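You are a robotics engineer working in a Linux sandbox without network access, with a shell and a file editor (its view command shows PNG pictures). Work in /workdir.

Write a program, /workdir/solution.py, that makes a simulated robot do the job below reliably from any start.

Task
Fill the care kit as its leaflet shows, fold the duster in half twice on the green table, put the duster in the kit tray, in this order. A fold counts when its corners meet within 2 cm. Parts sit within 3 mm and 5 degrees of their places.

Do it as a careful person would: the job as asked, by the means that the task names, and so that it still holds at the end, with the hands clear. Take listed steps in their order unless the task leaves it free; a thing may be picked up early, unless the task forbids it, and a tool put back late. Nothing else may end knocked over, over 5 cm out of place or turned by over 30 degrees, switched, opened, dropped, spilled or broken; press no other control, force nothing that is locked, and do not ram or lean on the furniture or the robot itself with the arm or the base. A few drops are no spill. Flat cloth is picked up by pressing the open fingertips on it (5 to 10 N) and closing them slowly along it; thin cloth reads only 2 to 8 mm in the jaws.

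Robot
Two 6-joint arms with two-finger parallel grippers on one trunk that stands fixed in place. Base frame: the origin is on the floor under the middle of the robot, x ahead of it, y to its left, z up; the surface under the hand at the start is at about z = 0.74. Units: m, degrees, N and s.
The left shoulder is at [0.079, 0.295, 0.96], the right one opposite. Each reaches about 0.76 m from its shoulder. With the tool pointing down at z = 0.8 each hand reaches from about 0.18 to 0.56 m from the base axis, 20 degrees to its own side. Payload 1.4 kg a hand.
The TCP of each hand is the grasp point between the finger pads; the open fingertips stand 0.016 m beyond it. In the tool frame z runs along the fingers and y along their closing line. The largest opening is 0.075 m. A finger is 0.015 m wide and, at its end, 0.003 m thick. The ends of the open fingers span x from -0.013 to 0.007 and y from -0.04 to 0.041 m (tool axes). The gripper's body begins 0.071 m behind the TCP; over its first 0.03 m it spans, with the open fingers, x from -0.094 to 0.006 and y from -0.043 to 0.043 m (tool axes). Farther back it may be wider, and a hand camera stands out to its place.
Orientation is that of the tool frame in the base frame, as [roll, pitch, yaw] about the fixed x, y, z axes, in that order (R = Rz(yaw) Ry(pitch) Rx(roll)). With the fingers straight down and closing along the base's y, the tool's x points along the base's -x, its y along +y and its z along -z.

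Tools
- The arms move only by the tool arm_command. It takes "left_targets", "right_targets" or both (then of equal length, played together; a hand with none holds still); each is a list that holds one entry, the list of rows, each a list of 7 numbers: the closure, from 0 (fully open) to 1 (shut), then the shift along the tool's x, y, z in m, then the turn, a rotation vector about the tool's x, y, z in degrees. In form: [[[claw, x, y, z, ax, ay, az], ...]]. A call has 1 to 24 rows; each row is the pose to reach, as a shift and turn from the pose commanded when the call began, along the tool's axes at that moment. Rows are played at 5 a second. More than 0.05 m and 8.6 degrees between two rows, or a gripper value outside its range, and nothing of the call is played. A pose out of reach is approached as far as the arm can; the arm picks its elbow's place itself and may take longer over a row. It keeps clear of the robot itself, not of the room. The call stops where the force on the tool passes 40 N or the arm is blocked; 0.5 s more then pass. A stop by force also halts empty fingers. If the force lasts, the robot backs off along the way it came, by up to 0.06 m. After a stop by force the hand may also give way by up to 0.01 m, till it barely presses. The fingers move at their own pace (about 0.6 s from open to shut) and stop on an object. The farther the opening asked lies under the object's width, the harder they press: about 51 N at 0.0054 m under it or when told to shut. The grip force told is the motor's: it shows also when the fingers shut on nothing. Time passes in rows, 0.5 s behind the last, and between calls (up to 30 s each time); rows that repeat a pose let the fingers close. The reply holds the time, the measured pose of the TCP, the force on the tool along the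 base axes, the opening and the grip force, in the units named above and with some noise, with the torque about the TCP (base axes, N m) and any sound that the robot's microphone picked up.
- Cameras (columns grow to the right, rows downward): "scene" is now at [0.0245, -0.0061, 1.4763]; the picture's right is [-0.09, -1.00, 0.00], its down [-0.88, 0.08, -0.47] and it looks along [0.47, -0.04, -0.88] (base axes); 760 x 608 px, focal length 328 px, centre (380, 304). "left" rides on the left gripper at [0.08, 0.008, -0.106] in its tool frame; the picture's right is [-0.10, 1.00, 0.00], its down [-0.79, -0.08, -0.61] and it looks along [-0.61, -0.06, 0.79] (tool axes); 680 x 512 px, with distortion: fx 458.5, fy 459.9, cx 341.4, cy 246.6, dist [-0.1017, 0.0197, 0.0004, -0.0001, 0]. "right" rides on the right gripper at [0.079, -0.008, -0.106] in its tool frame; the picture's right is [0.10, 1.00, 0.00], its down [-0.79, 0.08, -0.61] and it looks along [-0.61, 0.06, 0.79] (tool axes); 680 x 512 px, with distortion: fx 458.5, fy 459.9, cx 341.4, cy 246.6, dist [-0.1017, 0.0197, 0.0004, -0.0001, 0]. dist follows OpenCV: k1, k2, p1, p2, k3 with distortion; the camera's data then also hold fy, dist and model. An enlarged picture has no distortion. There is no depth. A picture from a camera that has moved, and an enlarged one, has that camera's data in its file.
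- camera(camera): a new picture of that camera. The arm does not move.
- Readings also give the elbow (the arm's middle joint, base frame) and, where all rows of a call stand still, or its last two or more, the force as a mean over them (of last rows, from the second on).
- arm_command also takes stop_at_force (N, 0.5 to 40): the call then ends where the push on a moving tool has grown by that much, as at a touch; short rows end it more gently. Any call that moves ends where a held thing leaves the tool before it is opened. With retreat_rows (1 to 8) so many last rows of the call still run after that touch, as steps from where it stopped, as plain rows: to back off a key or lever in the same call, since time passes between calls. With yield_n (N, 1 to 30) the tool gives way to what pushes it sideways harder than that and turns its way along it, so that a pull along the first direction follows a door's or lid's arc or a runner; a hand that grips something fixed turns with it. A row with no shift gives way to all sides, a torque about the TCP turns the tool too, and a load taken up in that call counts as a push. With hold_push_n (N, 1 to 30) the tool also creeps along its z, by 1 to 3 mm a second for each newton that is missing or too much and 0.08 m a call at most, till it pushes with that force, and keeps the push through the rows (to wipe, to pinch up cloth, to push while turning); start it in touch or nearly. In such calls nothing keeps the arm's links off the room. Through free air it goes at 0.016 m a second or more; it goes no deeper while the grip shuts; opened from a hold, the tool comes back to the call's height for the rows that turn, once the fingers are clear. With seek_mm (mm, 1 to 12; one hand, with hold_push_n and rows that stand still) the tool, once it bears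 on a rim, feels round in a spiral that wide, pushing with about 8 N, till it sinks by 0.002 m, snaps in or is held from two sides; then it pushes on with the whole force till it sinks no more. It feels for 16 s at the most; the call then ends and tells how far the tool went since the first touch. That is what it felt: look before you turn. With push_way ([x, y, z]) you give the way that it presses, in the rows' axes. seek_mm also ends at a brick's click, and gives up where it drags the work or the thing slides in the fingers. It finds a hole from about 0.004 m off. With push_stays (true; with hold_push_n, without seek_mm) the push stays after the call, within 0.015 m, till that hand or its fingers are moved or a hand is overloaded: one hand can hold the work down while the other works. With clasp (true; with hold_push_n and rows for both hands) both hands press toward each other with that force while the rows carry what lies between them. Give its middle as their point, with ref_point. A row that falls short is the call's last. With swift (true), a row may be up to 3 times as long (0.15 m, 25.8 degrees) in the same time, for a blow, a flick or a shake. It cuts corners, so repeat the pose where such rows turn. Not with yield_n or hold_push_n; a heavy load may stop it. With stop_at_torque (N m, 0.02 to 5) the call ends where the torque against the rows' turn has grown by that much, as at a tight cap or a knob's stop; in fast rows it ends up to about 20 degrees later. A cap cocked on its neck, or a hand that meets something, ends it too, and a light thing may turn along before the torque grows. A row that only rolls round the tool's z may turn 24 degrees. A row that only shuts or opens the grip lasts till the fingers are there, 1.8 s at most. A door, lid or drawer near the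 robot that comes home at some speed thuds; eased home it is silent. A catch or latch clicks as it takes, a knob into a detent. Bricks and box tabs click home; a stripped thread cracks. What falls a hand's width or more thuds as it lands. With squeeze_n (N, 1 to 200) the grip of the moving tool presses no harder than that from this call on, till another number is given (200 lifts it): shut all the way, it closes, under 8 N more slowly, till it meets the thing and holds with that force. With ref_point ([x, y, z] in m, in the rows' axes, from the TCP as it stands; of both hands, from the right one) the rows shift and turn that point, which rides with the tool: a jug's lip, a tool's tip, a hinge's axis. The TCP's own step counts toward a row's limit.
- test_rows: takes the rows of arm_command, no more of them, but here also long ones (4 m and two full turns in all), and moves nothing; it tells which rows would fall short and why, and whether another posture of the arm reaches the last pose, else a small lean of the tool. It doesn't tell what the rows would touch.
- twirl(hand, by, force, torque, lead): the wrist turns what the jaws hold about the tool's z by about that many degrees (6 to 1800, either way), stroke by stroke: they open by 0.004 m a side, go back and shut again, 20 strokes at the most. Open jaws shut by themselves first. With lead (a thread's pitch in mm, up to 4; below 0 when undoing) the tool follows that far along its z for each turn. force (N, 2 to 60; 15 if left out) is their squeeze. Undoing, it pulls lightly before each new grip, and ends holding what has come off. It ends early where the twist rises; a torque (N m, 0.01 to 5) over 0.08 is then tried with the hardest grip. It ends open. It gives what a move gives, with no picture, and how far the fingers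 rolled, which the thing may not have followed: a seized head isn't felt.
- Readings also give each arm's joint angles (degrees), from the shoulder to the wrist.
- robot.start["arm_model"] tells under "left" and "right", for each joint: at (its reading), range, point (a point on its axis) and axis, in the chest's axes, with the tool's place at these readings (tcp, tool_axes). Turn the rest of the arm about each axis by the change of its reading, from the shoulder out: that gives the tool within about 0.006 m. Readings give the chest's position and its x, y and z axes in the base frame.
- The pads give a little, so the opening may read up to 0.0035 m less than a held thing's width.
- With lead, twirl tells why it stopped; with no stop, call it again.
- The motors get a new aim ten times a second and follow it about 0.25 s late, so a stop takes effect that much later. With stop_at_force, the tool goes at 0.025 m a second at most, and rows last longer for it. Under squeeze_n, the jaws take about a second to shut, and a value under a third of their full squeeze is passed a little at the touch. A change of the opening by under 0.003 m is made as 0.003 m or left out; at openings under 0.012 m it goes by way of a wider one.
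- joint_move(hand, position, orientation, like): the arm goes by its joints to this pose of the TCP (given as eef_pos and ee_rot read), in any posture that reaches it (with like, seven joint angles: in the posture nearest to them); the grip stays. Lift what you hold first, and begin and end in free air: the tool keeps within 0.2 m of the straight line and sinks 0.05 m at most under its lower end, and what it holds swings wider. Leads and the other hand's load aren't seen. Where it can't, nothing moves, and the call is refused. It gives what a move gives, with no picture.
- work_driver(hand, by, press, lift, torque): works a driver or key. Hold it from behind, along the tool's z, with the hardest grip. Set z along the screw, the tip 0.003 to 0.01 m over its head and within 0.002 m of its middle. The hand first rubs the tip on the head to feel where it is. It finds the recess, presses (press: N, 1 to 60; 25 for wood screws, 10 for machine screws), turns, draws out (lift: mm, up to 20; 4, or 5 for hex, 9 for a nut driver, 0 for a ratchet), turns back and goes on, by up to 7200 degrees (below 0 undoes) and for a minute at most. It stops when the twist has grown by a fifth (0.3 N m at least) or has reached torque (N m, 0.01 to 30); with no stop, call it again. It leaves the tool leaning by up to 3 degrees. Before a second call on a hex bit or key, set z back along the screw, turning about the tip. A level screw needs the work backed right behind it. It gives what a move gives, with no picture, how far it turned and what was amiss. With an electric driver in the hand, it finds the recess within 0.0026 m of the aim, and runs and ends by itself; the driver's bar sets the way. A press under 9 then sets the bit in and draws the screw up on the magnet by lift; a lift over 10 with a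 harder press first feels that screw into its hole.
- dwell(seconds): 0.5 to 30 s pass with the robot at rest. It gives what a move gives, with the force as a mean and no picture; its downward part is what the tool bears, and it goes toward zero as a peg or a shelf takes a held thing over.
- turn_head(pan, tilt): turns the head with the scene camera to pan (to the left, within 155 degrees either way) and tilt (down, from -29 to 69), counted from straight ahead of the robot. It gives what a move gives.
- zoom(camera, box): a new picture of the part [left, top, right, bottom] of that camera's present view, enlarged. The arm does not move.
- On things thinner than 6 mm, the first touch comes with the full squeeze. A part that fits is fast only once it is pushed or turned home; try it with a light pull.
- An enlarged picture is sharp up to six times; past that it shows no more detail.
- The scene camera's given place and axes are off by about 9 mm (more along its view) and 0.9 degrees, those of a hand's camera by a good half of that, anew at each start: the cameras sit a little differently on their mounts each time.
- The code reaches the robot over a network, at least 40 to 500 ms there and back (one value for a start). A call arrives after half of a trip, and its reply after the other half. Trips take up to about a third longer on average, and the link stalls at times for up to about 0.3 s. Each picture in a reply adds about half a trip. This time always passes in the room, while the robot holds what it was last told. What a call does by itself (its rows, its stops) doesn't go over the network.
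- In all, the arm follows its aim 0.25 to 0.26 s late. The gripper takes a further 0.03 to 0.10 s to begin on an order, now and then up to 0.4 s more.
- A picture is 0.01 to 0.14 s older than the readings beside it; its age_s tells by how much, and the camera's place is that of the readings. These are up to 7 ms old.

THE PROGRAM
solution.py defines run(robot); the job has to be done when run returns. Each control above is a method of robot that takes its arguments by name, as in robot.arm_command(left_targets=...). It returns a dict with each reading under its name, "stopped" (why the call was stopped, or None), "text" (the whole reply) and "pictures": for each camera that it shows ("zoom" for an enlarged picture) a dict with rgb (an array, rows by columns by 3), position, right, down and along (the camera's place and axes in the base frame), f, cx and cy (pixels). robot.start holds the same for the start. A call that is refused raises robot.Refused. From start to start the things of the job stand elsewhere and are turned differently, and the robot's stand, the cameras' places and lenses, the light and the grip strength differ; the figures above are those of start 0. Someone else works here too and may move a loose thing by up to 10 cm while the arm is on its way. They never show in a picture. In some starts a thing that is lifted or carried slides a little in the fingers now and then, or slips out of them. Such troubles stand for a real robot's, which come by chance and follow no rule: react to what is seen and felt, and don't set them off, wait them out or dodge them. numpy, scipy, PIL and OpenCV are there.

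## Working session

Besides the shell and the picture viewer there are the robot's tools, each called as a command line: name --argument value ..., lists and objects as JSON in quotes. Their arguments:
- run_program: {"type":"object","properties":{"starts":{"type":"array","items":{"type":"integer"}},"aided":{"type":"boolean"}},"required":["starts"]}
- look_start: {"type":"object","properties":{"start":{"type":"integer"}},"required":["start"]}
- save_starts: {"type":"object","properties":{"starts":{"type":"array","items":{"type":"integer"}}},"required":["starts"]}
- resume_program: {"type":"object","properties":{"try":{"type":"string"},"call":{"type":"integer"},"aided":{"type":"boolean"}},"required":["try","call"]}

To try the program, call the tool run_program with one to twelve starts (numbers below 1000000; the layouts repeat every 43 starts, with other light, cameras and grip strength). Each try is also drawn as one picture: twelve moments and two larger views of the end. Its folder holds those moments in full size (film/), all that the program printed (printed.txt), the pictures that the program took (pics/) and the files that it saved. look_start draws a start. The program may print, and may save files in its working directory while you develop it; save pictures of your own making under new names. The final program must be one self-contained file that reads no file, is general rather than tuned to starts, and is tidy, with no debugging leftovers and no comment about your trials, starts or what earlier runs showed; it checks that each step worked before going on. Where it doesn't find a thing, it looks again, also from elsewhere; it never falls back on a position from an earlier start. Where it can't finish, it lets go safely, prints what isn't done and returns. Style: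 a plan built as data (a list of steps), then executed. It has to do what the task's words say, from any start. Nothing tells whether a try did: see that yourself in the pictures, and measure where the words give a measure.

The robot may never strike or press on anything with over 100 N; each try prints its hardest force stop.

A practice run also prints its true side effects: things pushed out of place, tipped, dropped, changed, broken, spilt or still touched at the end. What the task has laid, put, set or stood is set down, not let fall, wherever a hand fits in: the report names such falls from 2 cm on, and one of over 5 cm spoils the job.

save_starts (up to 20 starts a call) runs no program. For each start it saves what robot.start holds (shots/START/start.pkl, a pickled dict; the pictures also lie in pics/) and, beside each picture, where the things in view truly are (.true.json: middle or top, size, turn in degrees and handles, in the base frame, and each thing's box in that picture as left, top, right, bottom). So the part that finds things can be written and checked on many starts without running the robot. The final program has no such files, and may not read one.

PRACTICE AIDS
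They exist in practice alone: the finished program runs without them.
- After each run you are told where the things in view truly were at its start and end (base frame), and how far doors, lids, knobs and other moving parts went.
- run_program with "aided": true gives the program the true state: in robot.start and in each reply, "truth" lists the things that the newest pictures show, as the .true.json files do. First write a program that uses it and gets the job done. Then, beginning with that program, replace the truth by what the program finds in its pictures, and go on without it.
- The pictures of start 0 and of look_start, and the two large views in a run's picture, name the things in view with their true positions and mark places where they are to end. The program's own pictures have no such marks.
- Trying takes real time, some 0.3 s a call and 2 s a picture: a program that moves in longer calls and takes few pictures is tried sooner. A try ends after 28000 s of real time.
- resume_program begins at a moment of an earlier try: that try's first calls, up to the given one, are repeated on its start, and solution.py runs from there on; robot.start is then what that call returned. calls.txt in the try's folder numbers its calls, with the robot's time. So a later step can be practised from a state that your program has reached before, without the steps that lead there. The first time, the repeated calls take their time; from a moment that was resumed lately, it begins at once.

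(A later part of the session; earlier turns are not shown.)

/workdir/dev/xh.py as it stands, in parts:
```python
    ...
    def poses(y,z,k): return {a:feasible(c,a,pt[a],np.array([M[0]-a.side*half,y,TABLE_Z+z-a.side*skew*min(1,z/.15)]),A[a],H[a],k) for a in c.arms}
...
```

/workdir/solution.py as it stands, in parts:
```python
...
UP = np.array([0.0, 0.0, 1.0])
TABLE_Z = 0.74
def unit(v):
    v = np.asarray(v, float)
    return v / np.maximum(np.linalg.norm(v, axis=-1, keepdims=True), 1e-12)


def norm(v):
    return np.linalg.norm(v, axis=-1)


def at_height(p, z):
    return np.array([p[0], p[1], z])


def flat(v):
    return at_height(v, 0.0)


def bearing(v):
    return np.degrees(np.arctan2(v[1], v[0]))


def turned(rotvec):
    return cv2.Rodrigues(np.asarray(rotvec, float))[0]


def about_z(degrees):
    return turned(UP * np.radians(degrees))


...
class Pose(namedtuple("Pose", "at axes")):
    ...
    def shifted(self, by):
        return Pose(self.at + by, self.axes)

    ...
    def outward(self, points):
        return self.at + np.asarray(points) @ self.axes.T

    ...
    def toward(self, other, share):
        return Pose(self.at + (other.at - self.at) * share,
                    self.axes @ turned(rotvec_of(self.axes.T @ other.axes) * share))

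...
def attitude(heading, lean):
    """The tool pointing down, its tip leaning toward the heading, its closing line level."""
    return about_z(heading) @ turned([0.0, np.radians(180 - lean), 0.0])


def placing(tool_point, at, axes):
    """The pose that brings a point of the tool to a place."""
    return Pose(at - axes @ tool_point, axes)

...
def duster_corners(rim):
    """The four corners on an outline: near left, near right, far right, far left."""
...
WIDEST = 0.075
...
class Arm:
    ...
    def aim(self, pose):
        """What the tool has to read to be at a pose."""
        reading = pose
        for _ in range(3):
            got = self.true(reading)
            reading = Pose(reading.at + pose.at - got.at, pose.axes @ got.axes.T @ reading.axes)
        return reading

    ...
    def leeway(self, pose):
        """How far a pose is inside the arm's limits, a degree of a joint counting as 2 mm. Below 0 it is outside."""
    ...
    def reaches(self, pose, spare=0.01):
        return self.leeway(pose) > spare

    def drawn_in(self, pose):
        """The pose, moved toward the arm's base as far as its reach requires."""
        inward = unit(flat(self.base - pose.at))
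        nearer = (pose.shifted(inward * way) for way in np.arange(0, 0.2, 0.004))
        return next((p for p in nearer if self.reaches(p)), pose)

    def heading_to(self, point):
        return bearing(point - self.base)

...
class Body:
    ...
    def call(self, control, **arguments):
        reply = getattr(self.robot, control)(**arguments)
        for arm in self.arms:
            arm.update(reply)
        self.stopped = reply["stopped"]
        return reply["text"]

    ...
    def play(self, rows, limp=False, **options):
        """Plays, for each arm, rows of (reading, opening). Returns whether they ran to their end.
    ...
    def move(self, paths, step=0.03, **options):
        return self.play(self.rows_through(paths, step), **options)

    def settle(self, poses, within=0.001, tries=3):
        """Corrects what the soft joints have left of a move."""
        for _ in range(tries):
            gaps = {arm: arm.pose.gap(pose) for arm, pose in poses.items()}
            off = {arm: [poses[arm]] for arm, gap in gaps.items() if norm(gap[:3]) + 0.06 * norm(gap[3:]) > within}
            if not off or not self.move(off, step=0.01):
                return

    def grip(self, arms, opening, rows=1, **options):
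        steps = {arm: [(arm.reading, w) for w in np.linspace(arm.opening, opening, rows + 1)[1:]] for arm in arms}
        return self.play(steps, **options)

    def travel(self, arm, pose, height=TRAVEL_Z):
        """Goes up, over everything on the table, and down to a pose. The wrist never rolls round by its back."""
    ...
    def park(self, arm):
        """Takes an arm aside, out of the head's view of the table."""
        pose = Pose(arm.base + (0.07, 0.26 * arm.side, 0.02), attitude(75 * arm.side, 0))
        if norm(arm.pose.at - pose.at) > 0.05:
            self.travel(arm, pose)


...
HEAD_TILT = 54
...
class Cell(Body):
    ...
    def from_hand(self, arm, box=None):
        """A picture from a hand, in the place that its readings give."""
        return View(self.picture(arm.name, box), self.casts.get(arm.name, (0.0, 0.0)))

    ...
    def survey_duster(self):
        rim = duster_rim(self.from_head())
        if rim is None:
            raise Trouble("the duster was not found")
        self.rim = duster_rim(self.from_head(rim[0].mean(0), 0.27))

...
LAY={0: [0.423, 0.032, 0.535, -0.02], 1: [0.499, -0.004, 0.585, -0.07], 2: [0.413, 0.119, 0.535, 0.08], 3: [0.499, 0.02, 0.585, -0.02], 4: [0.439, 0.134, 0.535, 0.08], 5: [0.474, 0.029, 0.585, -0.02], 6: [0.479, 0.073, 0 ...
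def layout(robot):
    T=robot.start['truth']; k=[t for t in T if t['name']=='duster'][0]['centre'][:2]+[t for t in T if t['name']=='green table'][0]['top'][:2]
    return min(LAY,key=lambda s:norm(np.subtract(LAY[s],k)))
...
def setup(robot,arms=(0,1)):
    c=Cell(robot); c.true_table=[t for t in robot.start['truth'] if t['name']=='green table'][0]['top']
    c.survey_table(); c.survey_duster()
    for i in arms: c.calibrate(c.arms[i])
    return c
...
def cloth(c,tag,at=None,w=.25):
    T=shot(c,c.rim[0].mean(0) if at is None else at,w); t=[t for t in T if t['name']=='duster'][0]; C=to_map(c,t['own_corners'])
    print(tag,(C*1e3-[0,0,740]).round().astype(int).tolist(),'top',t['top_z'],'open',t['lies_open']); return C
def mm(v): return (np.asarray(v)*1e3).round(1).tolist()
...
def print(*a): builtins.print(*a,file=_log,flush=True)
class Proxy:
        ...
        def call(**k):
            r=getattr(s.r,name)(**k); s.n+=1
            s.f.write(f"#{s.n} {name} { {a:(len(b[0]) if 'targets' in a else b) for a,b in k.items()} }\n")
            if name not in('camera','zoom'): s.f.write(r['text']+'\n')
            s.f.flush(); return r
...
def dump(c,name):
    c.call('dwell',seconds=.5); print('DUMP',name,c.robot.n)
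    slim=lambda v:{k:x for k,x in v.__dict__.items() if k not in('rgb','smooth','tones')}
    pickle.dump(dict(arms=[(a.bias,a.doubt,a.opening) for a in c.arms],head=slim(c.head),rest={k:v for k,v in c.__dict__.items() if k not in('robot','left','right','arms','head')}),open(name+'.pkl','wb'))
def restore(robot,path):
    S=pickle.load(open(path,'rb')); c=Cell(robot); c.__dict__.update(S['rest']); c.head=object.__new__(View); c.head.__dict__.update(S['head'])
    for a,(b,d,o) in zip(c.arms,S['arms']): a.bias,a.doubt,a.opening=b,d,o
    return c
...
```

View /workdir/runs/036_start26/film.png

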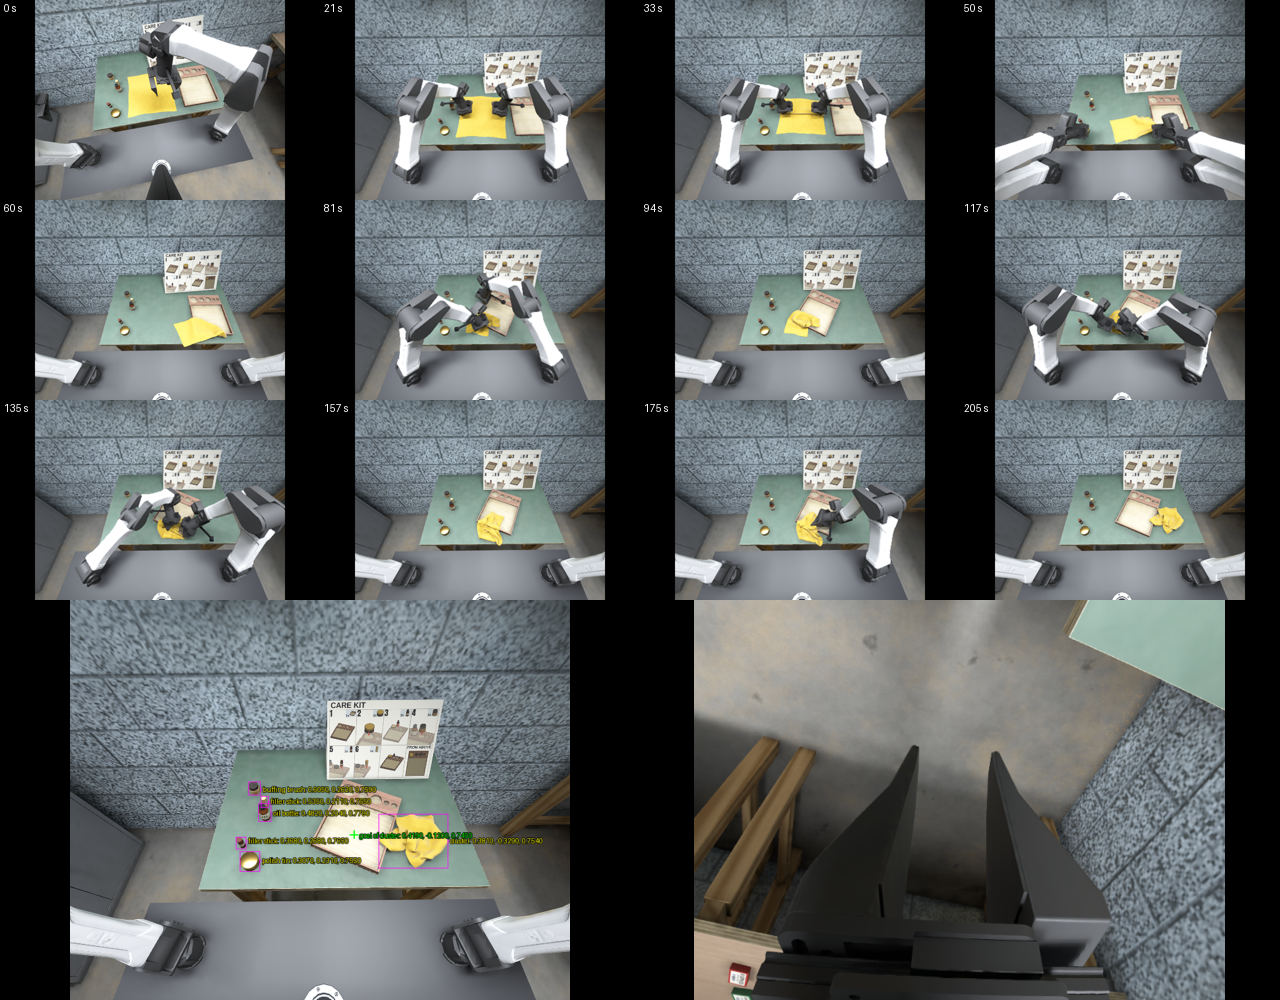

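```bash
cd /workdir && mkdir -p dev/cal && for s in 0 8 30 26 20 28; do cp runs/033_start$s/fold2.pkl dev/cal/$s.pkl; done
cat > dev/ya.py <<'E'
import os
TIP=np.array([.005,0,.016]); XX=np.array([1.,0,0]); Y=np.array([0,1.,0])
def dirv(b): return about_z(b)[:,0]
def spread(C): return mm(max(norm(p-q) for p in C for q in C))
def ready(robot):
    s=layout(robot); path=f'/workdir/dev/cal/{s}.pkl'
    if os.path.exists(path):
        c=restore(robot,path); c.left.opening=c.right.opening=WIDEST; c.park(c.left); c.park(c.right); c.call('turn_head',pan=0,tilt=HEAD_TILT)
        c.rim=(np.array([[*LAY[s][:2],.74]]),None)
    else:
        c=setup(robot); dump(c,path[:-4])
    c.x0=c.table[0]-.308; return c,s
def pairs(tag,C): print(' ',tag,'SPREAD',spread(C),'far T-B',mm(C[2]-C[1])[:2],'held T-B',mm(C[3]-C[0])[:2],'held-far',mm((C[0]+C[3]-C[1]-C[2])/2)[:2])
def facing(c,m,u,half,lean,tilt,spare=.012):
    """u points left; tilt>0: tips point outward."""
    n=np.cross(u,UP)
    for t in np.arange(tilt,46,3.):
        T=turned(-u*np.radians(t)); P={a:placing(TIP,m+u*half*a.side,T@attitude(bearing(-u*a.side),lean)) for a in c.arms}
        r=min(a.leeway(p) for a,p in P.items())
        if r>spare: break
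    c.info.append((round(t),round(r*1e3))); return P
def follow(c,W,**k): return c.move({a:[P[a] for P in W] for a in W[0]},limp=True,**k)
def down(c,arms): return np.mean([a.reading.axes.T@-UP for a in arms],0).tolist()
def gather(c,poses,w,force,out=0.,u=Y):
    arms=list(poses); c.grip(arms,w)
    for a,p in poses.items(): c.travel(a,p.shifted(-p.axes[:,2]*.04),height=.84)
    low={a:p.shifted(UP*.007) for a,p in poses.items()}
    c.move({a:[p] for a,p in low.items()},step=.01); c.settle(low)
    n=int(w/.0032); ws=[w]*8+list(np.linspace(w,0,n+1)[1:])+[0]*2
    c.play({a:[(a.reading.shifted(u*a.side*out*min(1,i/8)),x) for i,x in enumerate(ws)] for a in arms},limp=True,hold_push_n=force,push_way=down(c,arms))
    print(' shut',[mm(a.pose.outward(TIP)-p.outward(TIP)) for a,p in poses.items()],[a.width for a in arms],c.stopped and c.stopped[:60]); return {a:a.pose.outward(TIP) for a in arms}
def clear(c,arms):
    if len(arms)>1:
        d=unit(flat(c.left.pose.at-c.right.pose.at))
        c.move({a:[a.drawn_in(a.pose.shifted(UP*.03+d*a.side*.03+[0,.05*a.side,0]))] for a in arms})
    for a in sorted(arms,key=lambda a:a.pose.at[0]): c.park(a)
def let_go(c,arms,way,w=.022):
    c.grip(arms,w,4,limp=True)
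    c.move({a:[a.drawn_in(a.pose.shifted(-a.pose.axes[:,2]*d+way*e)) for d,e in((.012,.003),(.05,.006))] for a in arms},step=.008,limp=True)
def fold1(c,inset=.025,lean=16,pull=.004,drag=.04,tilt=30,z=.008):
    c.survey_duster(); K=duster_corners(c.rim); C=cloth(c,'start'); c.info=[]
    u=unit(flat(K[0]+K[3]-K[1]-K[2])); M=at_height(K.mean(0),TABLE_Z); half=norm(K[0]+K[3]-K[1]-K[2])/4-inset
    end=np.array([np.clip(.35,c.x0+.05,c.x0+.12),max(0,c.table[1]+.045),TABLE_Z+z]); top=end+XX*(.17+drag)+UP*(.175-z)
    P=facing(c,M,u,half,lean,0); gather(c,P,.037,6); half+=pull
    W=[facing(c,M+UP*.03,u,half,lean,0),facing(c,(M+UP*.175)*.7+top*.3,u,half,lean,0),facing(c,top,Y,half,lean,12)]; follow(c,W,step=.02)
    W=[facing(c,m,Y,half,lean,t) for m,t in (((top+end+XX*.02)/2-UP*drag*.2,tilt*.6),(end+XX*.02+UP*.006,tilt),(end,tilt))]; follow(c,W,step=.012)
    print(' plan',c.info); let_go(c,c.arms,-XX); clear(c,c.arms)
    C=cloth(c,'fold1',end+XX*.08); print('GAPS',mm(C[3]-C[0])[:2],mm(C[2]-C[1])[:2])
def rect(c):
    c.survey_duster(); K=duster_corners(c.rim)
    if norm(K[0]-K[1])<norm(K[1]-K[2]): K=np.roll(K,1,0)
    return at_height(K.mean(0),TABLE_Z),unit(flat(K[1]+K[2]-K[0]-K[3])),K
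def spin(c,offset=-15,r=.10,force=3,stretch=.002,rows=22,gy=.0):
    M,u,K=rect(c); u=u*np.sign(-u[1]); h=bearing(u); G=np.array([max(c.x0+.18,.415),max(0.,c.table[1]+gy),TABLE_Z])
    def at(k): return {a:M+(G-M)*[min(1,1.5*k),np.clip(2*k-1,0,1),0]-a.side*dirv(h*(1-k)+offset)*(r+stretch*k) for a in c.arms}
    def path(k):
        P={}
        for a,p in at(k).items():
            head=.45*a.heading_to(p)-.55*90*a.side
            P[a]=next((q for q in (placing(TIP,p,attitude(head-(head-a.heading_to(p))*max(0,l-34)/14,l)) for l in range(22,45)) if a.reaches(q,.015)),placing(TIP,p,attitude(a.heading_to(p),44)))
        return P
    P=path(0); c.grip(c.arms,0)
    print(' spinplan',[[(round(a.leeway(p)*1e3),round(np.degrees(np.arccos(-p.axes[2,2])))) for a,p in path(k).items()] for k in(0,.5,1)])
    for a,p in P.items(): c.travel(a,p.shifted(UP*.03),height=.84)
    c.move({a:[p.shifted(UP*.006)] for a,p in P.items()},step=.01); pw=down(c,c.arms)
    c.grip(list(P),0,7,hold_push_n=force,push_way=pw); dz={a:(a.pose.outward(TIP)-P[a].outward(TIP))[2] for a in P}
    W=[path(k) for k in np.linspace(0,1,rows+1)[1:]]; W+=W[-1:]*2
    c.play({a:[(a.aim(w[a].shifted(UP*dz[a])),0) for w in W] for a in P},limp=True,hold_push_n=force,push_way=pw)
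    print(' spun',c.stopped,mm(list(dz.values())),[mm(a.pose.outward(TIP)-W[-1][a].outward(TIP)) for a in P])
    c.move({a:[a.pose.shifted(UP*.04)] for a in P},step=.01); clear(c,list(P))
    C=cloth(c,'turned',G); print('GAPS',mm(C[3]-C[0])[:2],mm(C[2]-C[1])[:2],'angle',round(bearing(C[1]+C[2]-C[0]-C[3])),'len',mm(norm(C[1]-C[0]))); return C
def near_end(c):
    c.survey_duster(); K=duster_corners(c.rim); K=K[np.argsort(K[:,0])]; near=K[:2][np.argsort(K[:2,1])]; far=K[2:][np.argsort(K[2:,1])]
    n=unit(flat(far.mean(0)-near.mean(0))); return at_height(near[0],TABLE_Z),at_height(near[1],TABLE_Z),n,np.cross(UP,n)
def flip(c,C,a0=-.002,w=.039,force=12,ia=.013,ic=.017,lean=32,pull=.002,tilt=-10,grip=.048,zl=.008,zs=.007,ws=.03,ts=-10,out=.006,side=.010,again=None):
    R,Lf=c.right,c.left; Cl,O,n,u=near_end(c); print(' outline-truth',mm(O-C[0])[:2]); d=a0+w/2; c.info=[]
    ats={R:Cl+n*(d-.002)+u*ic,Lf:O+n*(d-.003)-u*ia}; M=(ats[R]+ats[Lf])/2; half=norm(ats[R]-ats[Lf])/2; v=unit(ats[Lf]-ats[R])
    got=gather(c,facing(c,M,v,half,lean,0),w,force,out,u); half+=pull
    D=cloth(c,'pinched',M+n*.1,.22); print(' gath',mm((D-C)@n)); M=at_height((got[R]+got[Lf])/2,TABLE_Z)
    F=max(c.x0+.185,.44); B=np.array([F-.205,M[1],TABLE_Z+.17])
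    follow(c,[facing(c,M+UP*.025,u,half,lean,5),facing(c,(M+B)/2+UP*.01,u,half,lean,15),facing(c,B,Y,half,lean,15)],step=.015)
    D=cloth(c,'dragged',B+[.18,0,-.17],.18); pairs('dragged',D); print(' F',mm(F))
    far=at_height(D[[1,2]].mean(0),TABLE_Z); n=unit(flat(far-B)-Y*(half+side)); u=np.cross(UP,n); E=far-u*(half+side)-n*grip
    P=lambda x,z,t:facing(c,E+n*x+UP*z,u,half,lean,t)
    follow(c,[P(-.11,.155,5),P(-.055,.10,tilt*.6),P(-.012,.04,tilt),P(0,zl,tilt)],step=.012); pairs('laid',cloth(c,'laid',far-n*.08,.15))
    def low(x,t,z=zs):
        P(x+ws/2,z,t); t=c.info.pop()[0]; return P(x+ws/2*np.cos(np.radians(t)),z+ws/2*np.sin(np.radians(t)),t)
    S={a:a.pose for a in c.arms}; Q=low(0,ts)
    c.play({a:[(a.aim(S[a].toward(Q[a],k)),ws*k) for k in (.2,.4,.6,.8,1,1)] for a in c.arms},limp=True)
    c.from_hand(Lf,(130,60,550,376)); follow(c,[low(.025,ts),low(.055,ts)],step=.007)
    c.move({a:[a.drawn_in(a.pose.shifted(UP*.04))] for a in c.arms},step=.02,limp=True); print(' plan',c.info)
    if again:
        pairs('swept',cloth(c,'swept',far-n*.08,.15)); Q=low(-.06,ts,again); follow(c,[{a:p.shifted(UP*.04) for a,p in Q.items()},Q],step=.015); c.settle(Q,tries=2)
        follow(c,[low(0,ts,again),low(.055,ts,again)],step=.008); c.move({a:[a.drawn_in(a.pose.shifted(UP*.04))] for a in c.arms},step=.02,limp=True)
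    clear(c,c.arms); C=cloth(c,'fold2',far-n*.08,.14); pairs('END',C); return C
def ends(rim,M,u,band=.022):
    d=rim[0]-M; near=abs(d@np.cross(UP,u))<band; t=d@u
    return t[near&(t<0)].max(),t[near&(t>0)].min()
def stow(c,C,w=.045,force=10,frac=.55,a0=-.005,tilt=30):
    R=c.right; c.survey_duster(); K=duster_corners(c.rim); mid=at_height(K.mean(0),TABLE_Z); e=unit(flat(K[2]-K[1])); u=np.cross(UP,e)
    E=at_height(K[1]+(K[2]-K[1])*frac,TABLE_Z); t0,t1=ends(c.rim,E+u*.08,u); E=E+u*(.08+t0)
    def pose(p,h,t=0):
        return next(q for q in (placing(TIP,p,turned(dirv(h)*np.radians(t))@attitude(h,l)) for l in range(0,60,3)) if R.reaches(q,.015) or l>44)
    h=bearing(e); got=gather(c,{R:pose(E+u*(a0+w/2),h)},w,force)[R]; D=cloth(c,'gripped',mid,.14); print(' moved',mm((D-C)@u)); c.from_hand(R,(130,60,550,376))
    tray=np.array([c.table[0]-.146,c.table[1]-.266,.745]); L=.13; end=tray+[(frac-.5)*.16,-.065,.010]; H=.766+.175; top=at_height(end+Y*(L+.025),H)
    W=[pose(at_height(got+u*.01,.78),h),pose(at_height(got+u*.06,.85),h),pose(at_height(got+u*.09,H),h),pose(top,0)]
    V=[pose(at_height(top,.745+L+.015),0,5),pose(at_height(end+Y*(L*.5+.012),.745+L*.5),0,tilt*.6),pose(end+Y*.015+UP*.006,0,tilt),pose(end,0,tilt)]
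    print(' room',[round(R.leeway(p)*1e3) for p in W+V]); c.move({R:W},step=.012,limp=True); c.call('dwell',seconds=.5); D=cloth(c,'hang',tray+Y*.08+UP*.1,.18); print(' hang',mm(D-D.mean(0)))
    c.move({R:V},step=.008,limp=True); pairs('put',cloth(c,'put',tray,.16))
    let_go(c,[R],-Y,.03); c.park(R); C=cloth(c,'final',tray,.16); pairs('TRAY',C)
E
cat > dev/y1.py <<'E'
def experiment(robot):
    c,s=ready(robot); fold1(c); C=spin(c)
    J,K={11:(dict(),dict()),9:(dict(zs=.005),dict(w=.055)),33:(dict(again=.006),dict(w=.038)),14:(dict(ws=.012),dict(force=7)),22:(dict(tilt=-20,ts=-20),dict(frac=.65)),3:(dict(tilt=10,ts=20,zs=.005),dict(w=.065))}[s]; print('VAR',J,K)
    C=flip(c,C,**J); stow(c,C,**K)
E
cat mk.sh v.sh; ./mk.sh dev/ya.py dev/y1.py && python3 -c "import ast;ast.parse(open('solution.py').read())"
```

```text
#!/bin/sh
cd /workdir; cat src/*.py dev/devx.py "$@" > solution.py; python3 -m py_compile solution.py
#!/bin/sh
# v.sh run from-pattern drop-pattern
for d in /workdir/runs/$1_start*; do echo "== ${d##*start}"; sed -n "/$2/,\$p" $d/log.txt | grep -v "^real\|^DUMP${3:+\\|$3}" | cut -c1-200; grep -h "out of reach\|stopped in" $d/replies.txt | grep -v "left the tool" | cut -c1-130 | head -3; done; date
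```

run_program --starts '[11,9,33,14,22,3]' --aided true

```text
start 11: the program ran to its end; ended at 209 s after 112 calls; force stops 0; side effects: duster is still touched; picture: runs/037_start11/film.png
truly, at the start (base frame, m): polish tin middle [0.354, 0.162, 0.755], turned -110.0 degrees; oil bottle middle [0.483, 0.226, 0.779], turned -18.0 degrees; buffing brush middle [0.65, 0.237, 0.759], turned -38.0 degrees; filler stick middle [0.592, 0.128, 0.765], turned 153.0 degrees; filler stick middle [0.503, 0.136, 0.765], turned -172.0 degrees; duster middle [0.488, -0.079, 0.74], its own corners [[0.325, 0.092, 0.741], [0.32, -0.232, 0.741], [0.643, -0.243, 0.741], [0.648, 0.08, 0.741]], 100% lying open; green table top [0.585, -0.12, 0.74], turned -90.0 degrees; kit tray top [0.439, -0.386, 0.745], turned -90.0 degrees; kit tray middle [0.48, -0.386, 0.753], turned -90.0 degrees
truly, at the end (base frame, m): polish tin middle [0.296, 0.179, 0.755], turned -109.0 degrees; oil bottle middle [0.483, 0.226, 0.779], turned -18.0 degrees; buffing brush middle [0.65, 0.237, 0.759], turned -38.0 degrees; filler stick middle [0.592, 0.128, 0.765], turned 153.0 degrees; filler stick middle [0.471, 0.159, 0.75], turned -93.0 degrees; duster middle [0.395, -0.079, 0.746], its own corners [[0.4, -0.002, 0.746], [0.463, 0.002, 0.741], [0.469, 0.001, 0.741], [0.423, -0.001, 0.765]], 24% lying open; green table top [0.585, -0.12, 0.74], turned -90.0 degrees; kit tray top [0.439, -0.386, 0.745], turned -90.0 degrees; kit tray middle [0.48, -0.386, 0.753], turned -90.0 degrees; care kit leaflet middle [0.773, -0.309, 0.873], turned -94.0 degrees

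start 9: the program ran to its end; ended at 209 s after 113 calls; force stops 0; side effects: duster is still touched; picture: runs/037_start9/film.png
truly, at the start (base frame, m): polish tin middle [0.685, 0.394, 0.755], turned -11.0 degrees; oil bottle middle [0.376, 0.381, 0.779], turned -39.0 degrees; buffing brush middle [0.436, 0.351, 0.759], turned -90.0 degrees; filler stick middle [0.611, 0.43, 0.765], turned 170.0 degrees; filler stick middle [0.433, 0.45, 0.765], turned 130.0 degrees; duster middle [0.51, 0.149, 0.74], its own corners [[0.331, 0.304, 0.741], [0.356, -0.019, 0.741], [0.679, 0.001, 0.741], [0.653, 0.323, 0.741]], 100% lying open; green table top [0.585, 0.08, 0.74], turned -90.0 degrees; kit tray top [0.439, -0.186, 0.745], turned -90.0 degrees; kit tray middle [0.48, -0.186, 0.753], turned -90.0 degrees
truly, at the end (base frame, m): polish tin middle [0.685, 0.394, 0.755], turned -11.0 degrees; oil bottle middle [0.376, 0.381, 0.779], turned -39.0 degrees; buffing brush middle [0.436, 0.351, 0.759], turned -90.0 degrees; filler stick middle [0.611, 0.43, 0.765], turned 170.0 degrees; filler stick middle [0.433, 0.45, 0.765], turned 130.0 degrees; duster middle [0.478, 0.09, 0.744], its own corners [[0.291, 0.046, 0.741], [0.531, -0.096, 0.741], [0.669, 0.189, 0.741], [0.352, 0.247, 0.741]], 79% lying open; green table top [0.585, 0.08, 0.74], turned -90.0 degrees; kit tray middle [0.507, -0.223, 0.753], turned -96.0 degrees; care kit leaflet middle [0.783, -0.083, 0.873], turned -89.0 degrees

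start 33: the program ran to its end; ended at 202 s after 112 calls; force stops 0; side effects: none; picture: runs/037_start33/film.png
truly, at the start (base frame, m): polish tin middle [0.403, 0.275, 0.755], turned 30.0 degrees; oil bottle middle [0.552, 0.317, 0.779], turned -18.0 degrees; buffing brush middle [0.486, 0.205, 0.759], turned 69.0 degrees; filler stick middle [0.555, 0.236, 0.765], turned 59.0 degrees; filler stick middle [0.639, 0.307, 0.765], turned 59.0 degrees; duster middle [0.536, -0.031, 0.74], its own corners [[0.356, 0.124, 0.741], [0.383, -0.199, 0.741], [0.705, -0.179, 0.741], [0.679, 0.143, 0.741]], 100% lying open; green table top [0.635, -0.07, 0.74], turned -90.0 degrees; kit tray top [0.489, -0.336, 0.745], turned -90.0 degrees
truly, at the end (base frame, m): polish tin middle [0.403, 0.275, 0.755], turned 30.0 degrees; oil bottle middle [0.552, 0.317, 0.779], turned -18.0 degrees; buffing brush middle [0.486, 0.205, 0.759], turned 69.0 degrees; filler stick middle [0.555, 0.236, 0.765], turned 59.0 degrees; filler stick middle [0.639, 0.307, 0.765], turned 59.0 degrees; duster middle [0.511, 0.068, 0.746], its own corners [[0.612, 0.069, 0.753], [0.618, 0.075, 0.741], [0.624, 0.078, 0.742], [0.604, 0.064, 0.757]], 27% lying open; green table top [0.635, -0.07, 0.74], turned -90.0 degrees; kit tray top [0.489, -0.336, 0.745], turned -90.0 degrees

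start 14: the program ran to its end; ended at 198 s after 114 calls; force stops 0; side effects: duster is still touched; picture: runs/037_start14/film.png
truly, at the start (base frame, m): polish tin middle [0.423, 0.418, 0.755], turned 28.0 degrees; oil bottle middle [0.679, 0.383, 0.779], turned -144.0 degrees; buffing brush middle [0.544, 0.39, 0.759], turned 39.0 degrees; filler stick middle [0.738, 0.304, 0.765], turned 170.0 degrees; filler stick middle [0.523, 0.318, 0.765], turned 159.0 degrees; duster middle [0.537, 0.109, 0.74], its own corners [[0.358, 0.264, 0.741], [0.383, -0.058, 0.741], [0.705, -0.04, 0.741], [0.68, 0.282, 0.741]], 100% lying open; green table top [0.635, 0.03, 0.74], turned -90.0 degrees; kit tray top [0.489, -0.236, 0.745], turned -90.0 degrees; kit tray middle [0.53, -0.236, 0.753], turned -90.0 degrees
truly, at the end (base frame, m): polish tin middle [0.423, 0.418, 0.755], turned 28.0 degrees; oil bottle middle [0.679, 0.383, 0.779], turned -144.0 degrees; buffing brush middle [0.544, 0.39, 0.759], turned 39.0 degrees; filler stick middle [0.738, 0.304, 0.765], turned 170.0 degrees; filler stick middle [0.523, 0.318, 0.765], turned 159.0 degrees; duster middle [0.394, 0.05, 0.744], its own corners [[0.374, -0.079, 0.741], [0.414, -0.089, 0.741], [0.516, 0.206, 0.741], [0.509, 0.055, 0.757]], 45% lying open; green table top [0.635, 0.03, 0.74], turned -90.0 degrees; kit tray top [0.489, -0.236, 0.745], turned -90.0 degrees; kit tray middle [0.53, -0.236, 0.753], turned -90.0 degrees

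start 22: the program ran to its end; ended at 174 s after 105 calls; force stops 1, the hardest at 42 N; side effects: none; picture: runs/037_start22/film.png
truly, at the start (base frame, m): polish tin middle [0.339, 0.359, 0.755], turned -154.0 degrees; oil bottle middle [0.567, 0.349, 0.779], turned 108.0 degrees; buffing brush middle [0.57, 0.228, 0.759], turned -84.0 degrees; filler stick middle [0.458, 0.405, 0.765], turned 178.0 degrees; filler stick middle [0.417, 0.304, 0.765], turned 162.0 degrees; duster middle [0.378, 0.077, 0.74], its own corners [[0.201, 0.235, 0.741], [0.221, -0.088, 0.741], [0.544, -0.074, 0.741], [0.524, 0.248, 0.741]], 100% lying open; green table top [0.485, 0.03, 0.74], turned -90.0 degrees; kit tray top [0.339, -0.236, 0.745], turned -90.0 degrees; kit tray middle [0.38, -0.236, 0.753], turned -90.0 degrees; care kit leaflet middle [0.682, -0.091, 0.873], turned -87.0 degrees
truly, at the end (base frame, m): polish tin middle [0.339, 0.359, 0.755], turned -154.0 degrees; oil bottle middle [0.567, 0.349, 0.779], turned 108.0 degrees; buffing brush middle [0.57, 0.228, 0.759], turned -84.0 degrees; filler stick middle [0.458, 0.405, 0.765], turned 178.0 degrees; filler stick middle [0.417, 0.304, 0.765], turned 162.0 degrees; duster middle [0.461, 0.045, 0.742], its own corners [[0.297, 0.124, 0.741], [0.609, 0.101, 0.741], [0.608, 0.099, 0.749], [0.329, 0.154, 0.741]], 54% lying open; green table top [0.485, 0.03, 0.74], turned -90.0 degrees; kit tray top [0.339, -0.236, 0.745], turned -90.0 degrees

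start 3: the program ran to its end; ended at 207 s after 106 calls; force stops 0; side effects: none; picture: runs/037_start3/film.png
truly, at the start (base frame, m): polish tin middle [0.363, 0.351, 0.755], turned -98.0 degrees; oil bottle middle [0.323, 0.249, 0.779], turned -37.0 degrees; buffing brush middle [0.419, 0.24, 0.759], turned -152.0 degrees; filler stick middle [0.545, 0.255, 0.765], turned -129.0 degrees; filler stick middle [0.47, 0.305, 0.765], turned -72.0 degrees; duster middle [0.499, 0.02, 0.74], its own corners [[0.316, 0.17, 0.741], [0.35, -0.152, 0.741], [0.672, -0.124, 0.744], [0.638, 0.197, 0.741]], 100% lying open; green table top [0.585, -0.02, 0.74], turned -90.0 degrees; kit tray top [0.439, -0.286, 0.745], turned -90.0 degrees; kit tray middle [0.48, -0.286, 0.753], turned -90.0 degrees
truly, at the end (base frame, m): polish tin middle [0.363, 0.351, 0.755], turned -98.0 degrees; oil bottle middle [0.336, 0.245, 0.779], turned -37.0 degrees; buffing brush middle [0.419, 0.24, 0.759], turned -152.0 degrees; filler stick middle [0.545, 0.255, 0.765], turned -129.0 degrees; filler stick middle [0.47, 0.305, 0.765], turned -72.0 degrees; duster middle [0.462, 0.005, 0.742], its own corners [[0.308, 0.102, 0.741], [0.627, 0.061, 0.741], [0.63, 0.062, 0.742], [0.309, 0.095, 0.742]], 52% lying open; green table top [0.585, -0.02, 0.74], turned -90.0 degrees; kit tray top [0.439, -0.286, 0.745], turned -90.0 degrees
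```

```bash
cd /workdir && ./v.sh 037 'start' '^dragged\|^laid\|^put\|^hang\|^gripped\|^pinched\|^swept'
```

```text
== 11
start [[331, 80, 1], [324, -244, 1], [647, -258, 1], [654, 65, 1]] top 0.743 open 1.0
 shut [[1.4, -2.0, -1.3], [1.6, 0.1, -0.1]] [0.0018, 0.0018] None
 plan [(0, 47), (0, 45), (6, 18), (12, 23), (18, 102), (30, 74), (30, 57)]
fold1 [[509, 149, 20], [488, -169, 1], [488, -179, 2], [514, 137, 26]] top 0.768 open 0.53
GAPS [4.9, -12.0] [-0.1, -10.0]
 spinplan [[(113, 22), (156, 22)], [(141, 22), (99, 22)], [(145, 22), (16, 23)]]
 spun None [-0.8, -0.0] [[8.2, -2.1, -1.0], [2.5, 0.5, 0.8]]
turned [[302, 73, 1], [620, 61, 1], [631, 61, 2], [313, 77, 2]] top 0.756 open 0.52
GAPS [11.0, 3.9] [11.0, -0.1] angle -3 len 318.2
VAR {} {}
 outline-truth [1.0, -0.9]
 shut [[4.8, -1.7, -1.3], [6.3, 3.7, -1.0]] [0.0018, 0.0024] None
 gath [20.3, -11.6, -16.6, 9.3]
  dragged SPREAD 259.7 far T-B [5.0, -1.0] held T-B [0.0, 4.0] held-far [-176.0, 57.0]
 F 466.6
  laid SPREAD 50.6 far T-B [6.0, -1.1] held T-B [2.0, 3.0] held-far [-38.9, 14.3]
 plan [(0, 136), (5, 126), (15, 96), (15, 117), (5, 86), (-6, 71), (-10, 68), (-10, 73), (-10, 68), (-10, 50), (-10, 20)]
fold2 [[402, -9, 6], [464, -1, 1], [471, -4, 1], [426, -7, 25]] top 0.778 open 0.27
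  END SPREAD 69.4 far T-B [7.0, -3.1] held T-B [24.0, 2.8] held-far [-53.5, -5.6]
 shut [[-1.8, 3.0, -1.1]] [0.0022] None
 moved [-5.6, -10.7, -8.5, -7.4]
                              ~~~~^^^^^^^^^^^^^^^^^^^^^^^^^^
  File "solution.py", line 907, in pose
    return next(q for q in (placing(TIP,p,turned(dirv(h)*np.radians(t))@attitude(h,l)) for l in range(0,60,3)) if R.reaches(q,.015) or l>44)
  File "solution.py", line 907, in <genexpr>
    return next(q for q in (placing(TIP,p,turned(dirv(h)*np.radians(t))@attitude(h,l)) for l in range(0,60,3)) if R.reaches(q,.015) or l>44)
                                                                                                                                       ^
NameError: name 'l' is not defined

== 14
start [[337, 256, 1], [362, -66, 1], [684, -49, 1], [659, 273, 1]] top 0.743 open 1.0
 shut [[1.6, 1.0, -1.5], [1.1, 0.8, -2.2]] [0.0, 0.0] None
 plan [(6, 23), (6, 22), (18, 22), (21, 22), (18, 83), (30, 61), (30, 42)]
fold1 [[356, 258, 1], [381, -64, 1], [698, -47, 1], [672, 276, 1]] top 0.742 open 1.0
GAPS [316.0, 18.9] [317.0, 17.9]
 spinplan [[(63, 22), (21, 22)], [(142, 22), (18, 32)], [(147, 22), (19, 36)]]
 spun None [-0.8, -2.2] [[6.9, -0.3, -1.4], [1.7, 10.7, -2.4]]
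turned [[301, -23, 1], [538, -125, 1], [675, 151, 1], [354, 190, 1]] top 0.767 open 0.76
GAPS [53.1, 213.0] [137.1, 277.0] angle -14 len 258.0
VAR {'ws': 0.012} {'force': 7}
 outline-truth [53.3, 212.9]
 shut [[4.9, 2.2, -1.9], [5.9, 6.2, -1.9]] [0.0021, 0.0021] None
 gath [25.2, -6.3, -14.3, 21.8]
  dragged SPREAD 376.6 far T-B [43.1, 319.0] held T-B [5.1, 230.0] held-far [-188.0, 12.6]
 F 491.3
  laid SPREAD 344.4 far T-B [73.1, 309.0] held T-B [125.1, 189.0] held-far [-69.0, -51.0]
 plan [(0, 55), (5, 49), (15, 51), (15, 94), (5, 17), (-6, 27), (-10, 27), (-10, 31), (-10, 28), (-7, 24), (-1, 20)]
fold2 [[357, -100, 9], [400, -103, 1], [494, 198, 1], [489, 47, 17]] top 0.776 open 0.46
  END SPREAD 328.1 far T-B [94.1, 301.0] held T-B [132.0, 147.0] held-far [-24.0, -74.0]
 shut [[-1.1, -0.1, -1.1]] [0.0004] None
 moved [9.9, 2.3, 0.4, -0.4]
                              ~~~~^^^^^^^^^^^^^^^^^^^^^^^^^^
  File "solution.py", line 907, in pose
    return next(q for q in (placing(TIP,p,turned(dirv(h)*np.radians(t))@attitude(h,l)) for l in range(0,60,3)) if R.reaches(q,.015) or l>44)
  File "solution.py", line 907, in <genexpr>
    return next(q for q in (placing(TIP,p,turned(dirv(h)*np.radians(t))@attitude(h,l)) for l in range(0,60,3)) if R.reaches(q,.015) or l>44)
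                                                                                                                                       ^
NameError: name 'l' is not defined

== 22
start [[208, 235, 1], [224, -89, 1], [547, -78, 1], [531, 244, 1]] top 0.743 open 1.0
 shut [[2.0, -1.3, 2.6], [2.3, 2.2, -0.2]] [0.002, 0.0017] None
 plan [(0, 93), (0, 92), (0, 36), (12, 36), (18, 87), (45, -58), (45, -70)]
fold1 [[478, 233, 1], [455, -90, 1], [453, -95, 1], [475, 224, 2]] top 0.756 open 0.52
GAPS [-3.1, -9.0] [-2.1, -5.0]
 spinplan [[(158, 22), (148, 22)], [(130, 22), (89, 22)], [(153, 22), (31, 22)]]
 spun None [3.0, 0.5] [[4.5, 0.6, 2.9], [-2.2, 3.8, 0.2]]
turned [[254, 112, 1], [573, 97, 1], [577, 80, 1], [261, 109, 2]] top 0.756 open 0.52
GAPS [7.0, -3.1] [3.8, -17.0] angle -4 len 319.2
VAR {'tilt': -20, 'ts': -20} {'frac': 0.65}
 outline-truth [-0.7, 0.3]
 shut [[12.0, -11.1, 3.3], [11.6, 10.6, 0.9]] [0.0327, 0.0337] stopped in row 10 (left hand): the force on the tool passed 
 gath [13.5, 0.0, 0.0, 12.4]
  dragged SPREAD 314.9 far T-B [3.8, -17.0] held T-B [3.0, -1.0] held-far [-310.3, 18.7]
 F 440.0
  laid SPREAD 317.1 far T-B [7.0, -1.1] held T-B [3.0, -1.0] held-far [-311.9, 10.7]
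 plan [(0, 63), (5, 78), (15, 55), (15, 96), (5, 93), (-12, 44), (-11, 21), (-11, 14), (-5, 24), (-2, 12), (7, 20)]
fold2 [[302, 123, 1], [614, 96, 1], [613, 94, 9], [335, 152, 1]] top 0.762 open 0.54
  END SPREAD 312.8 far T-B [-1.0, -2.0] held T-B [32.4, 29.6] held-far [-295.0, 42.5]
376))
                                  ~~~~^^^^^^^^^^^^^^^^
  File "solution.py", line 907, in pose
    return next(q for q in (placing(TIP,p,turned(dirv(h)*np.radians(t))@attitude(h,l)) for l in range(0,60,3)) if R.reaches(q,.015) or l>44)
  File "solution.py", line 907, in <genexpr>
    return next(q for q in (placing(TIP,p,turned(dirv(h)*np.radians(t))@attitude(h,l)) for l in range(0,60,3)) if R.reaches(q,.015) or l>44)
                                                                                                                                       ^
NameError: name 'l' is not defined

left hand out of reach, approached as far as the arm can: row 23 (row 23: joint 3 at its end (1 is at the shoulder); short by 0.01
left hand out of reach, approached as far as the arm can: row 1 (row 1: joint 3 at its end (1 is at the shoulder); short by 0.04 m
right hand out of reach, approached as far as the arm can: row 1 (row 1: the arm would meet the robot's body; short by 0.015 m and
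== 3
start [[308, 162, 1], [345, -160, 1], [666, -130, 4], [630, 191, 1]] top 0.744 open 1.0
 shut [[3.7, -1.4, -0.0], [1.1, 0.6, -2.2]] [0.0019, 0.0017] None
 plan [(0, 38), (0, 35), (12, 24), (18, 19), (18, 96), (30, 63), (30, 45)]
fold1 [[492, 186, 1], [497, -137, 1], [498, -140, 2], [488, 179, 2]] top 0.756 open 0.53
GAPS [-4.0, -7.0] [1.0, -3.0]
 spinplan [[(143, 22), (134, 22)], [(156, 22), (59, 22)], [(156, 22), (16, 29)]]
 spun None [0.8, -1.4] [[6.2, -1.7, 0.4], [0.4, -0.3, -0.3]]
turned [[296, 89, 1], [616, 56, 1], [620, 58, 2], [299, 84, 2]] top 0.756 open 0.52
GAPS [3.0, -5.0] [4.0, 2.0] angle -5 len 321.9
VAR {'tilt': 10, 'ts': 20, 'zs': 0.005} {'w': 0.065}
 outline-truth [0.7, 1.2]
 shut [[1.7, 3.8, 11.7], [1.8, 5.8, -1.8]] [0.0, 0.0] None
 gath [0.6, 0.1, -0.9, -0.2]
  dragged SPREAD 324.1 far T-B [3.0, 2.0] held T-B [1.1, -8.0] held-far [-320.2, 31.7]
 F 455.6
  laid SPREAD 324.1 far T-B [3.0, 2.0] held T-B [1.1, -8.0] held-far [-320.2, 31.7]
 plan [(0, 125), (5, 116), (15, 87), (15, 112), (5, 75), (6, 59), (10, 48), (10, 40), (20, 68), (20, 43), (20, 14)]
fold2 [[301, 94, 1], [620, 55, 1], [623, 56, 2], [302, 87, 2]] top 0.757 open 0.52
  END SPREAD 324.5 far T-B [3.0, 1.0] held T-B [1.0, -7.0] held-far [-320.3, 34.7]
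376))
                                  ~~~~^^^^^^^^^^^^^^^^
  File "solution.py", line 907, in pose
    return next(q for q in (placing(TIP,p,turned(dirv(h)*np.radians(t))@attitude(h,l)) for l in range(0,60,3)) if R.reaches(q,.015) or l>44)
  File "solution.py", line 907, in <genexpr>
    return next(q for q in (placing(TIP,p,turned(dirv(h)*np.radians(t))@attitude(h,l)) for l in range(0,60,3)) if R.reaches(q,.015) or l>44)
                                                                                                                                       ^
NameError: name 'l' is not defined

== 33
start [[350, 120, 1], [374, -203, 1], [696, -186, 1], [673, 136, 1]] top 0.743 open 1.0
 shut [[3.3, -1.6, -0.8], [2.1, -0.6, -1.3]] [0.0017, 0.0017] None
 plan [(0, 34), (0, 31), (12, 23), (18, 19), (18, 93), (30, 91), (30, 74)]
fold1 [[512, 170, 1], [516, -154, 1], [518, -157, 2], [509, 162, 2]] top 0.757 open 0.52
GAPS [-3.1, -8.0] [2.0, -3.0]
 spinplan [[(126, 22), (140, 22)], [(143, 22), (40, 22)], [(143, 22), (20, 37)]]
 spun None [-0.0, -0.4] [[8.2, -1.2, -0.2], [3.9, 4.1, 0.3]]
turned [[344, 86, 1], [662, 63, 1], [667, 65, 2], [348, 82, 2]] top 0.757 open 0.52
GAPS [4.0, -4.0] [5.0, 1.9] angle -4 len 318.6
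VAR {'again': 0.006} {'w': 0.038}
 outline-truth [0.6, 1.1]
 shut [[5.1, -1.6, -0.3], [2.2, -2.1, -0.7]] [0.0027, 0.0] None
 gath [19.8, -13.5, -15.6, 16.0]
  dragged SPREAD 267.7 far T-B [3.0, 5.0] held T-B [-1.1, -8.0] held-far [-204.2, -23.5]
 F 503.8
  laid SPREAD 56.0 far T-B [3.1, 6.0] held T-B [0.9, -8.0] held-far [-52.0, -0.5]
 plan [(0, 119), (5, 119), (15, 127), (15, 123), (5, 91), (-6, 64), (-10, 30), (-10, 22), (-7, 20), (-1, 21), (5, 17)]
  swept SPREAD 28.1 far T-B [3.0, 5.0] held T-B [-3.1, -10.0] held-far [-8.1, -13.4]
fold2 [[605, 63, 13], [611, 69, 1], [617, 72, 2], [597, 58, 17]] top 0.783 open 0.27
  END SPREAD 28.7 far T-B [6.0, 2.9] held T-B [-8.0, -4.9] held-far [-13.1, -9.9]
376))
                                  ~~~~^^^^^^^^^^^^^^^^
  File "solution.py", line 907, in pose
    return next(q for q in (placing(TIP,p,turned(dirv(h)*np.radians(t))@attitude(h,l)) for l in range(0,60,3)) if R.reaches(q,.015) or l>44)
  File "solution.py", line 907, in <genexpr>
    return next(q for q in (placing(TIP,p,turned(dirv(h)*np.radians(t))@attitude(h,l)) for l in range(0,60,3)) if R.reaches(q,.015) or l>44)
                                                                                                                                       ^
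NameError: name 'l' is not defined

== 9
start [[339, 312, 1], [368, -11, 1], [690, 13, 1], [660, 335, 1]] top 0.743 open 1.0
 shut [[-1.0, -0.8, 0.4], [2.1, 2.4, -2.1]] [0.0, 0.0] None
 plan [(6, 19), (6, 17), (18, 18), (18, 12), (18, 62), (30, 33), (30, 13)]
fold1 [[357, 314, 1], [388, -9, 1], [698, 14, 1], [673, 336, 1]] top 0.742 open 1.0
GAPS [316.8, 21.9] [310.7, 22.9]
 spinplan [[(78, 22), (16, 22)], [(143, 22), (16, 29)], [(154, 22), (17, 33)]]
 spun None [0.5, -1.4] [[7.4, 0.4, 0.3], [0.5, 7.2, -1.1]]
turned [[276, 91, -5], [528, -57, 1], [657, 200, 1], [340, 263, 1]] top 0.765 open 0.77
GAPS [63.9, 171.8] [128.8, 257.6] angle -20 len 292.1
VAR {'zs': 0.005} {'w': 0.055}
 outline-truth [64.6, 172.1]
 shut [[19.5, 39.8, 36.4], [8.9, -75.5, 36.1]] [0.0, 0.0] None
 gath [0.0, 0.0, 0.0, 0.0]
  dragged SPREAD 396.2 far T-B [128.8, 257.6] held T-B [63.9, 171.8] held-far [-284.3, 105.0]
 F 472.3
  laid SPREAD 396.2 far T-B [128.8, 257.6] held T-B [63.9, 171.8] held-far [-284.3, 105.0]
 plan [(45, -17), (5, 15), (45, -1), (15, 67), (5, 24), (3, 22), (5, 15), (8, 20), (11, 19), (17, 21), (23, 18)]
fold2 [[296, 85, 1], [562, -84, 1], [680, 211, 1], [360, 254, 1]] top 0.764 open 0.82
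  END SPREAD 403.6 far T-B [117.3, 294.5] held T-B [63.9, 168.8] held-far [-292.8, 105.9]
 shut [[-1.0, -1.7, -2.9]] [0.0077] None
 moved [-24.2, -12.0, -9.5, 0.8]
9,H),h),pose(top,0)]
       ~~~~^^^^^^^^^^^^^^^^^^^^^^^^^^^^
  File "solution.py", line 907, in pose
    return next(q for q in (placing(TIP,p,turned(dirv(h)*np.radians(t))@attitude(h,l)) for l in range(0,60,3)) if R.reaches(q,.015) or l>44)
  File "solution.py", line 907, in <genexpr>
    return next(q for q in (placing(TIP,p,turned(dirv(h)*np.radians(t))@attitude(h,l)) for l in range(0,60,3)) if R.reaches(q,.015) or l>44)
                                                                                                                                       ^
NameError: name 'l' is not defined

left hand out of reach, approached as far as the arm can: row 17 (row 17: joint 6 at its end (1 is at the shoulder); short by 0.00
right hand out of reach, approached as far as the arm can: row 16 (row 16: the arm would meet the robot's body; short by 0.041 m a
right hand out of reach, approached as far as the arm can: row 1 (row 1: the arm would meet the robot's body; short by 0.009 m and
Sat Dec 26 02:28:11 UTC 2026
```

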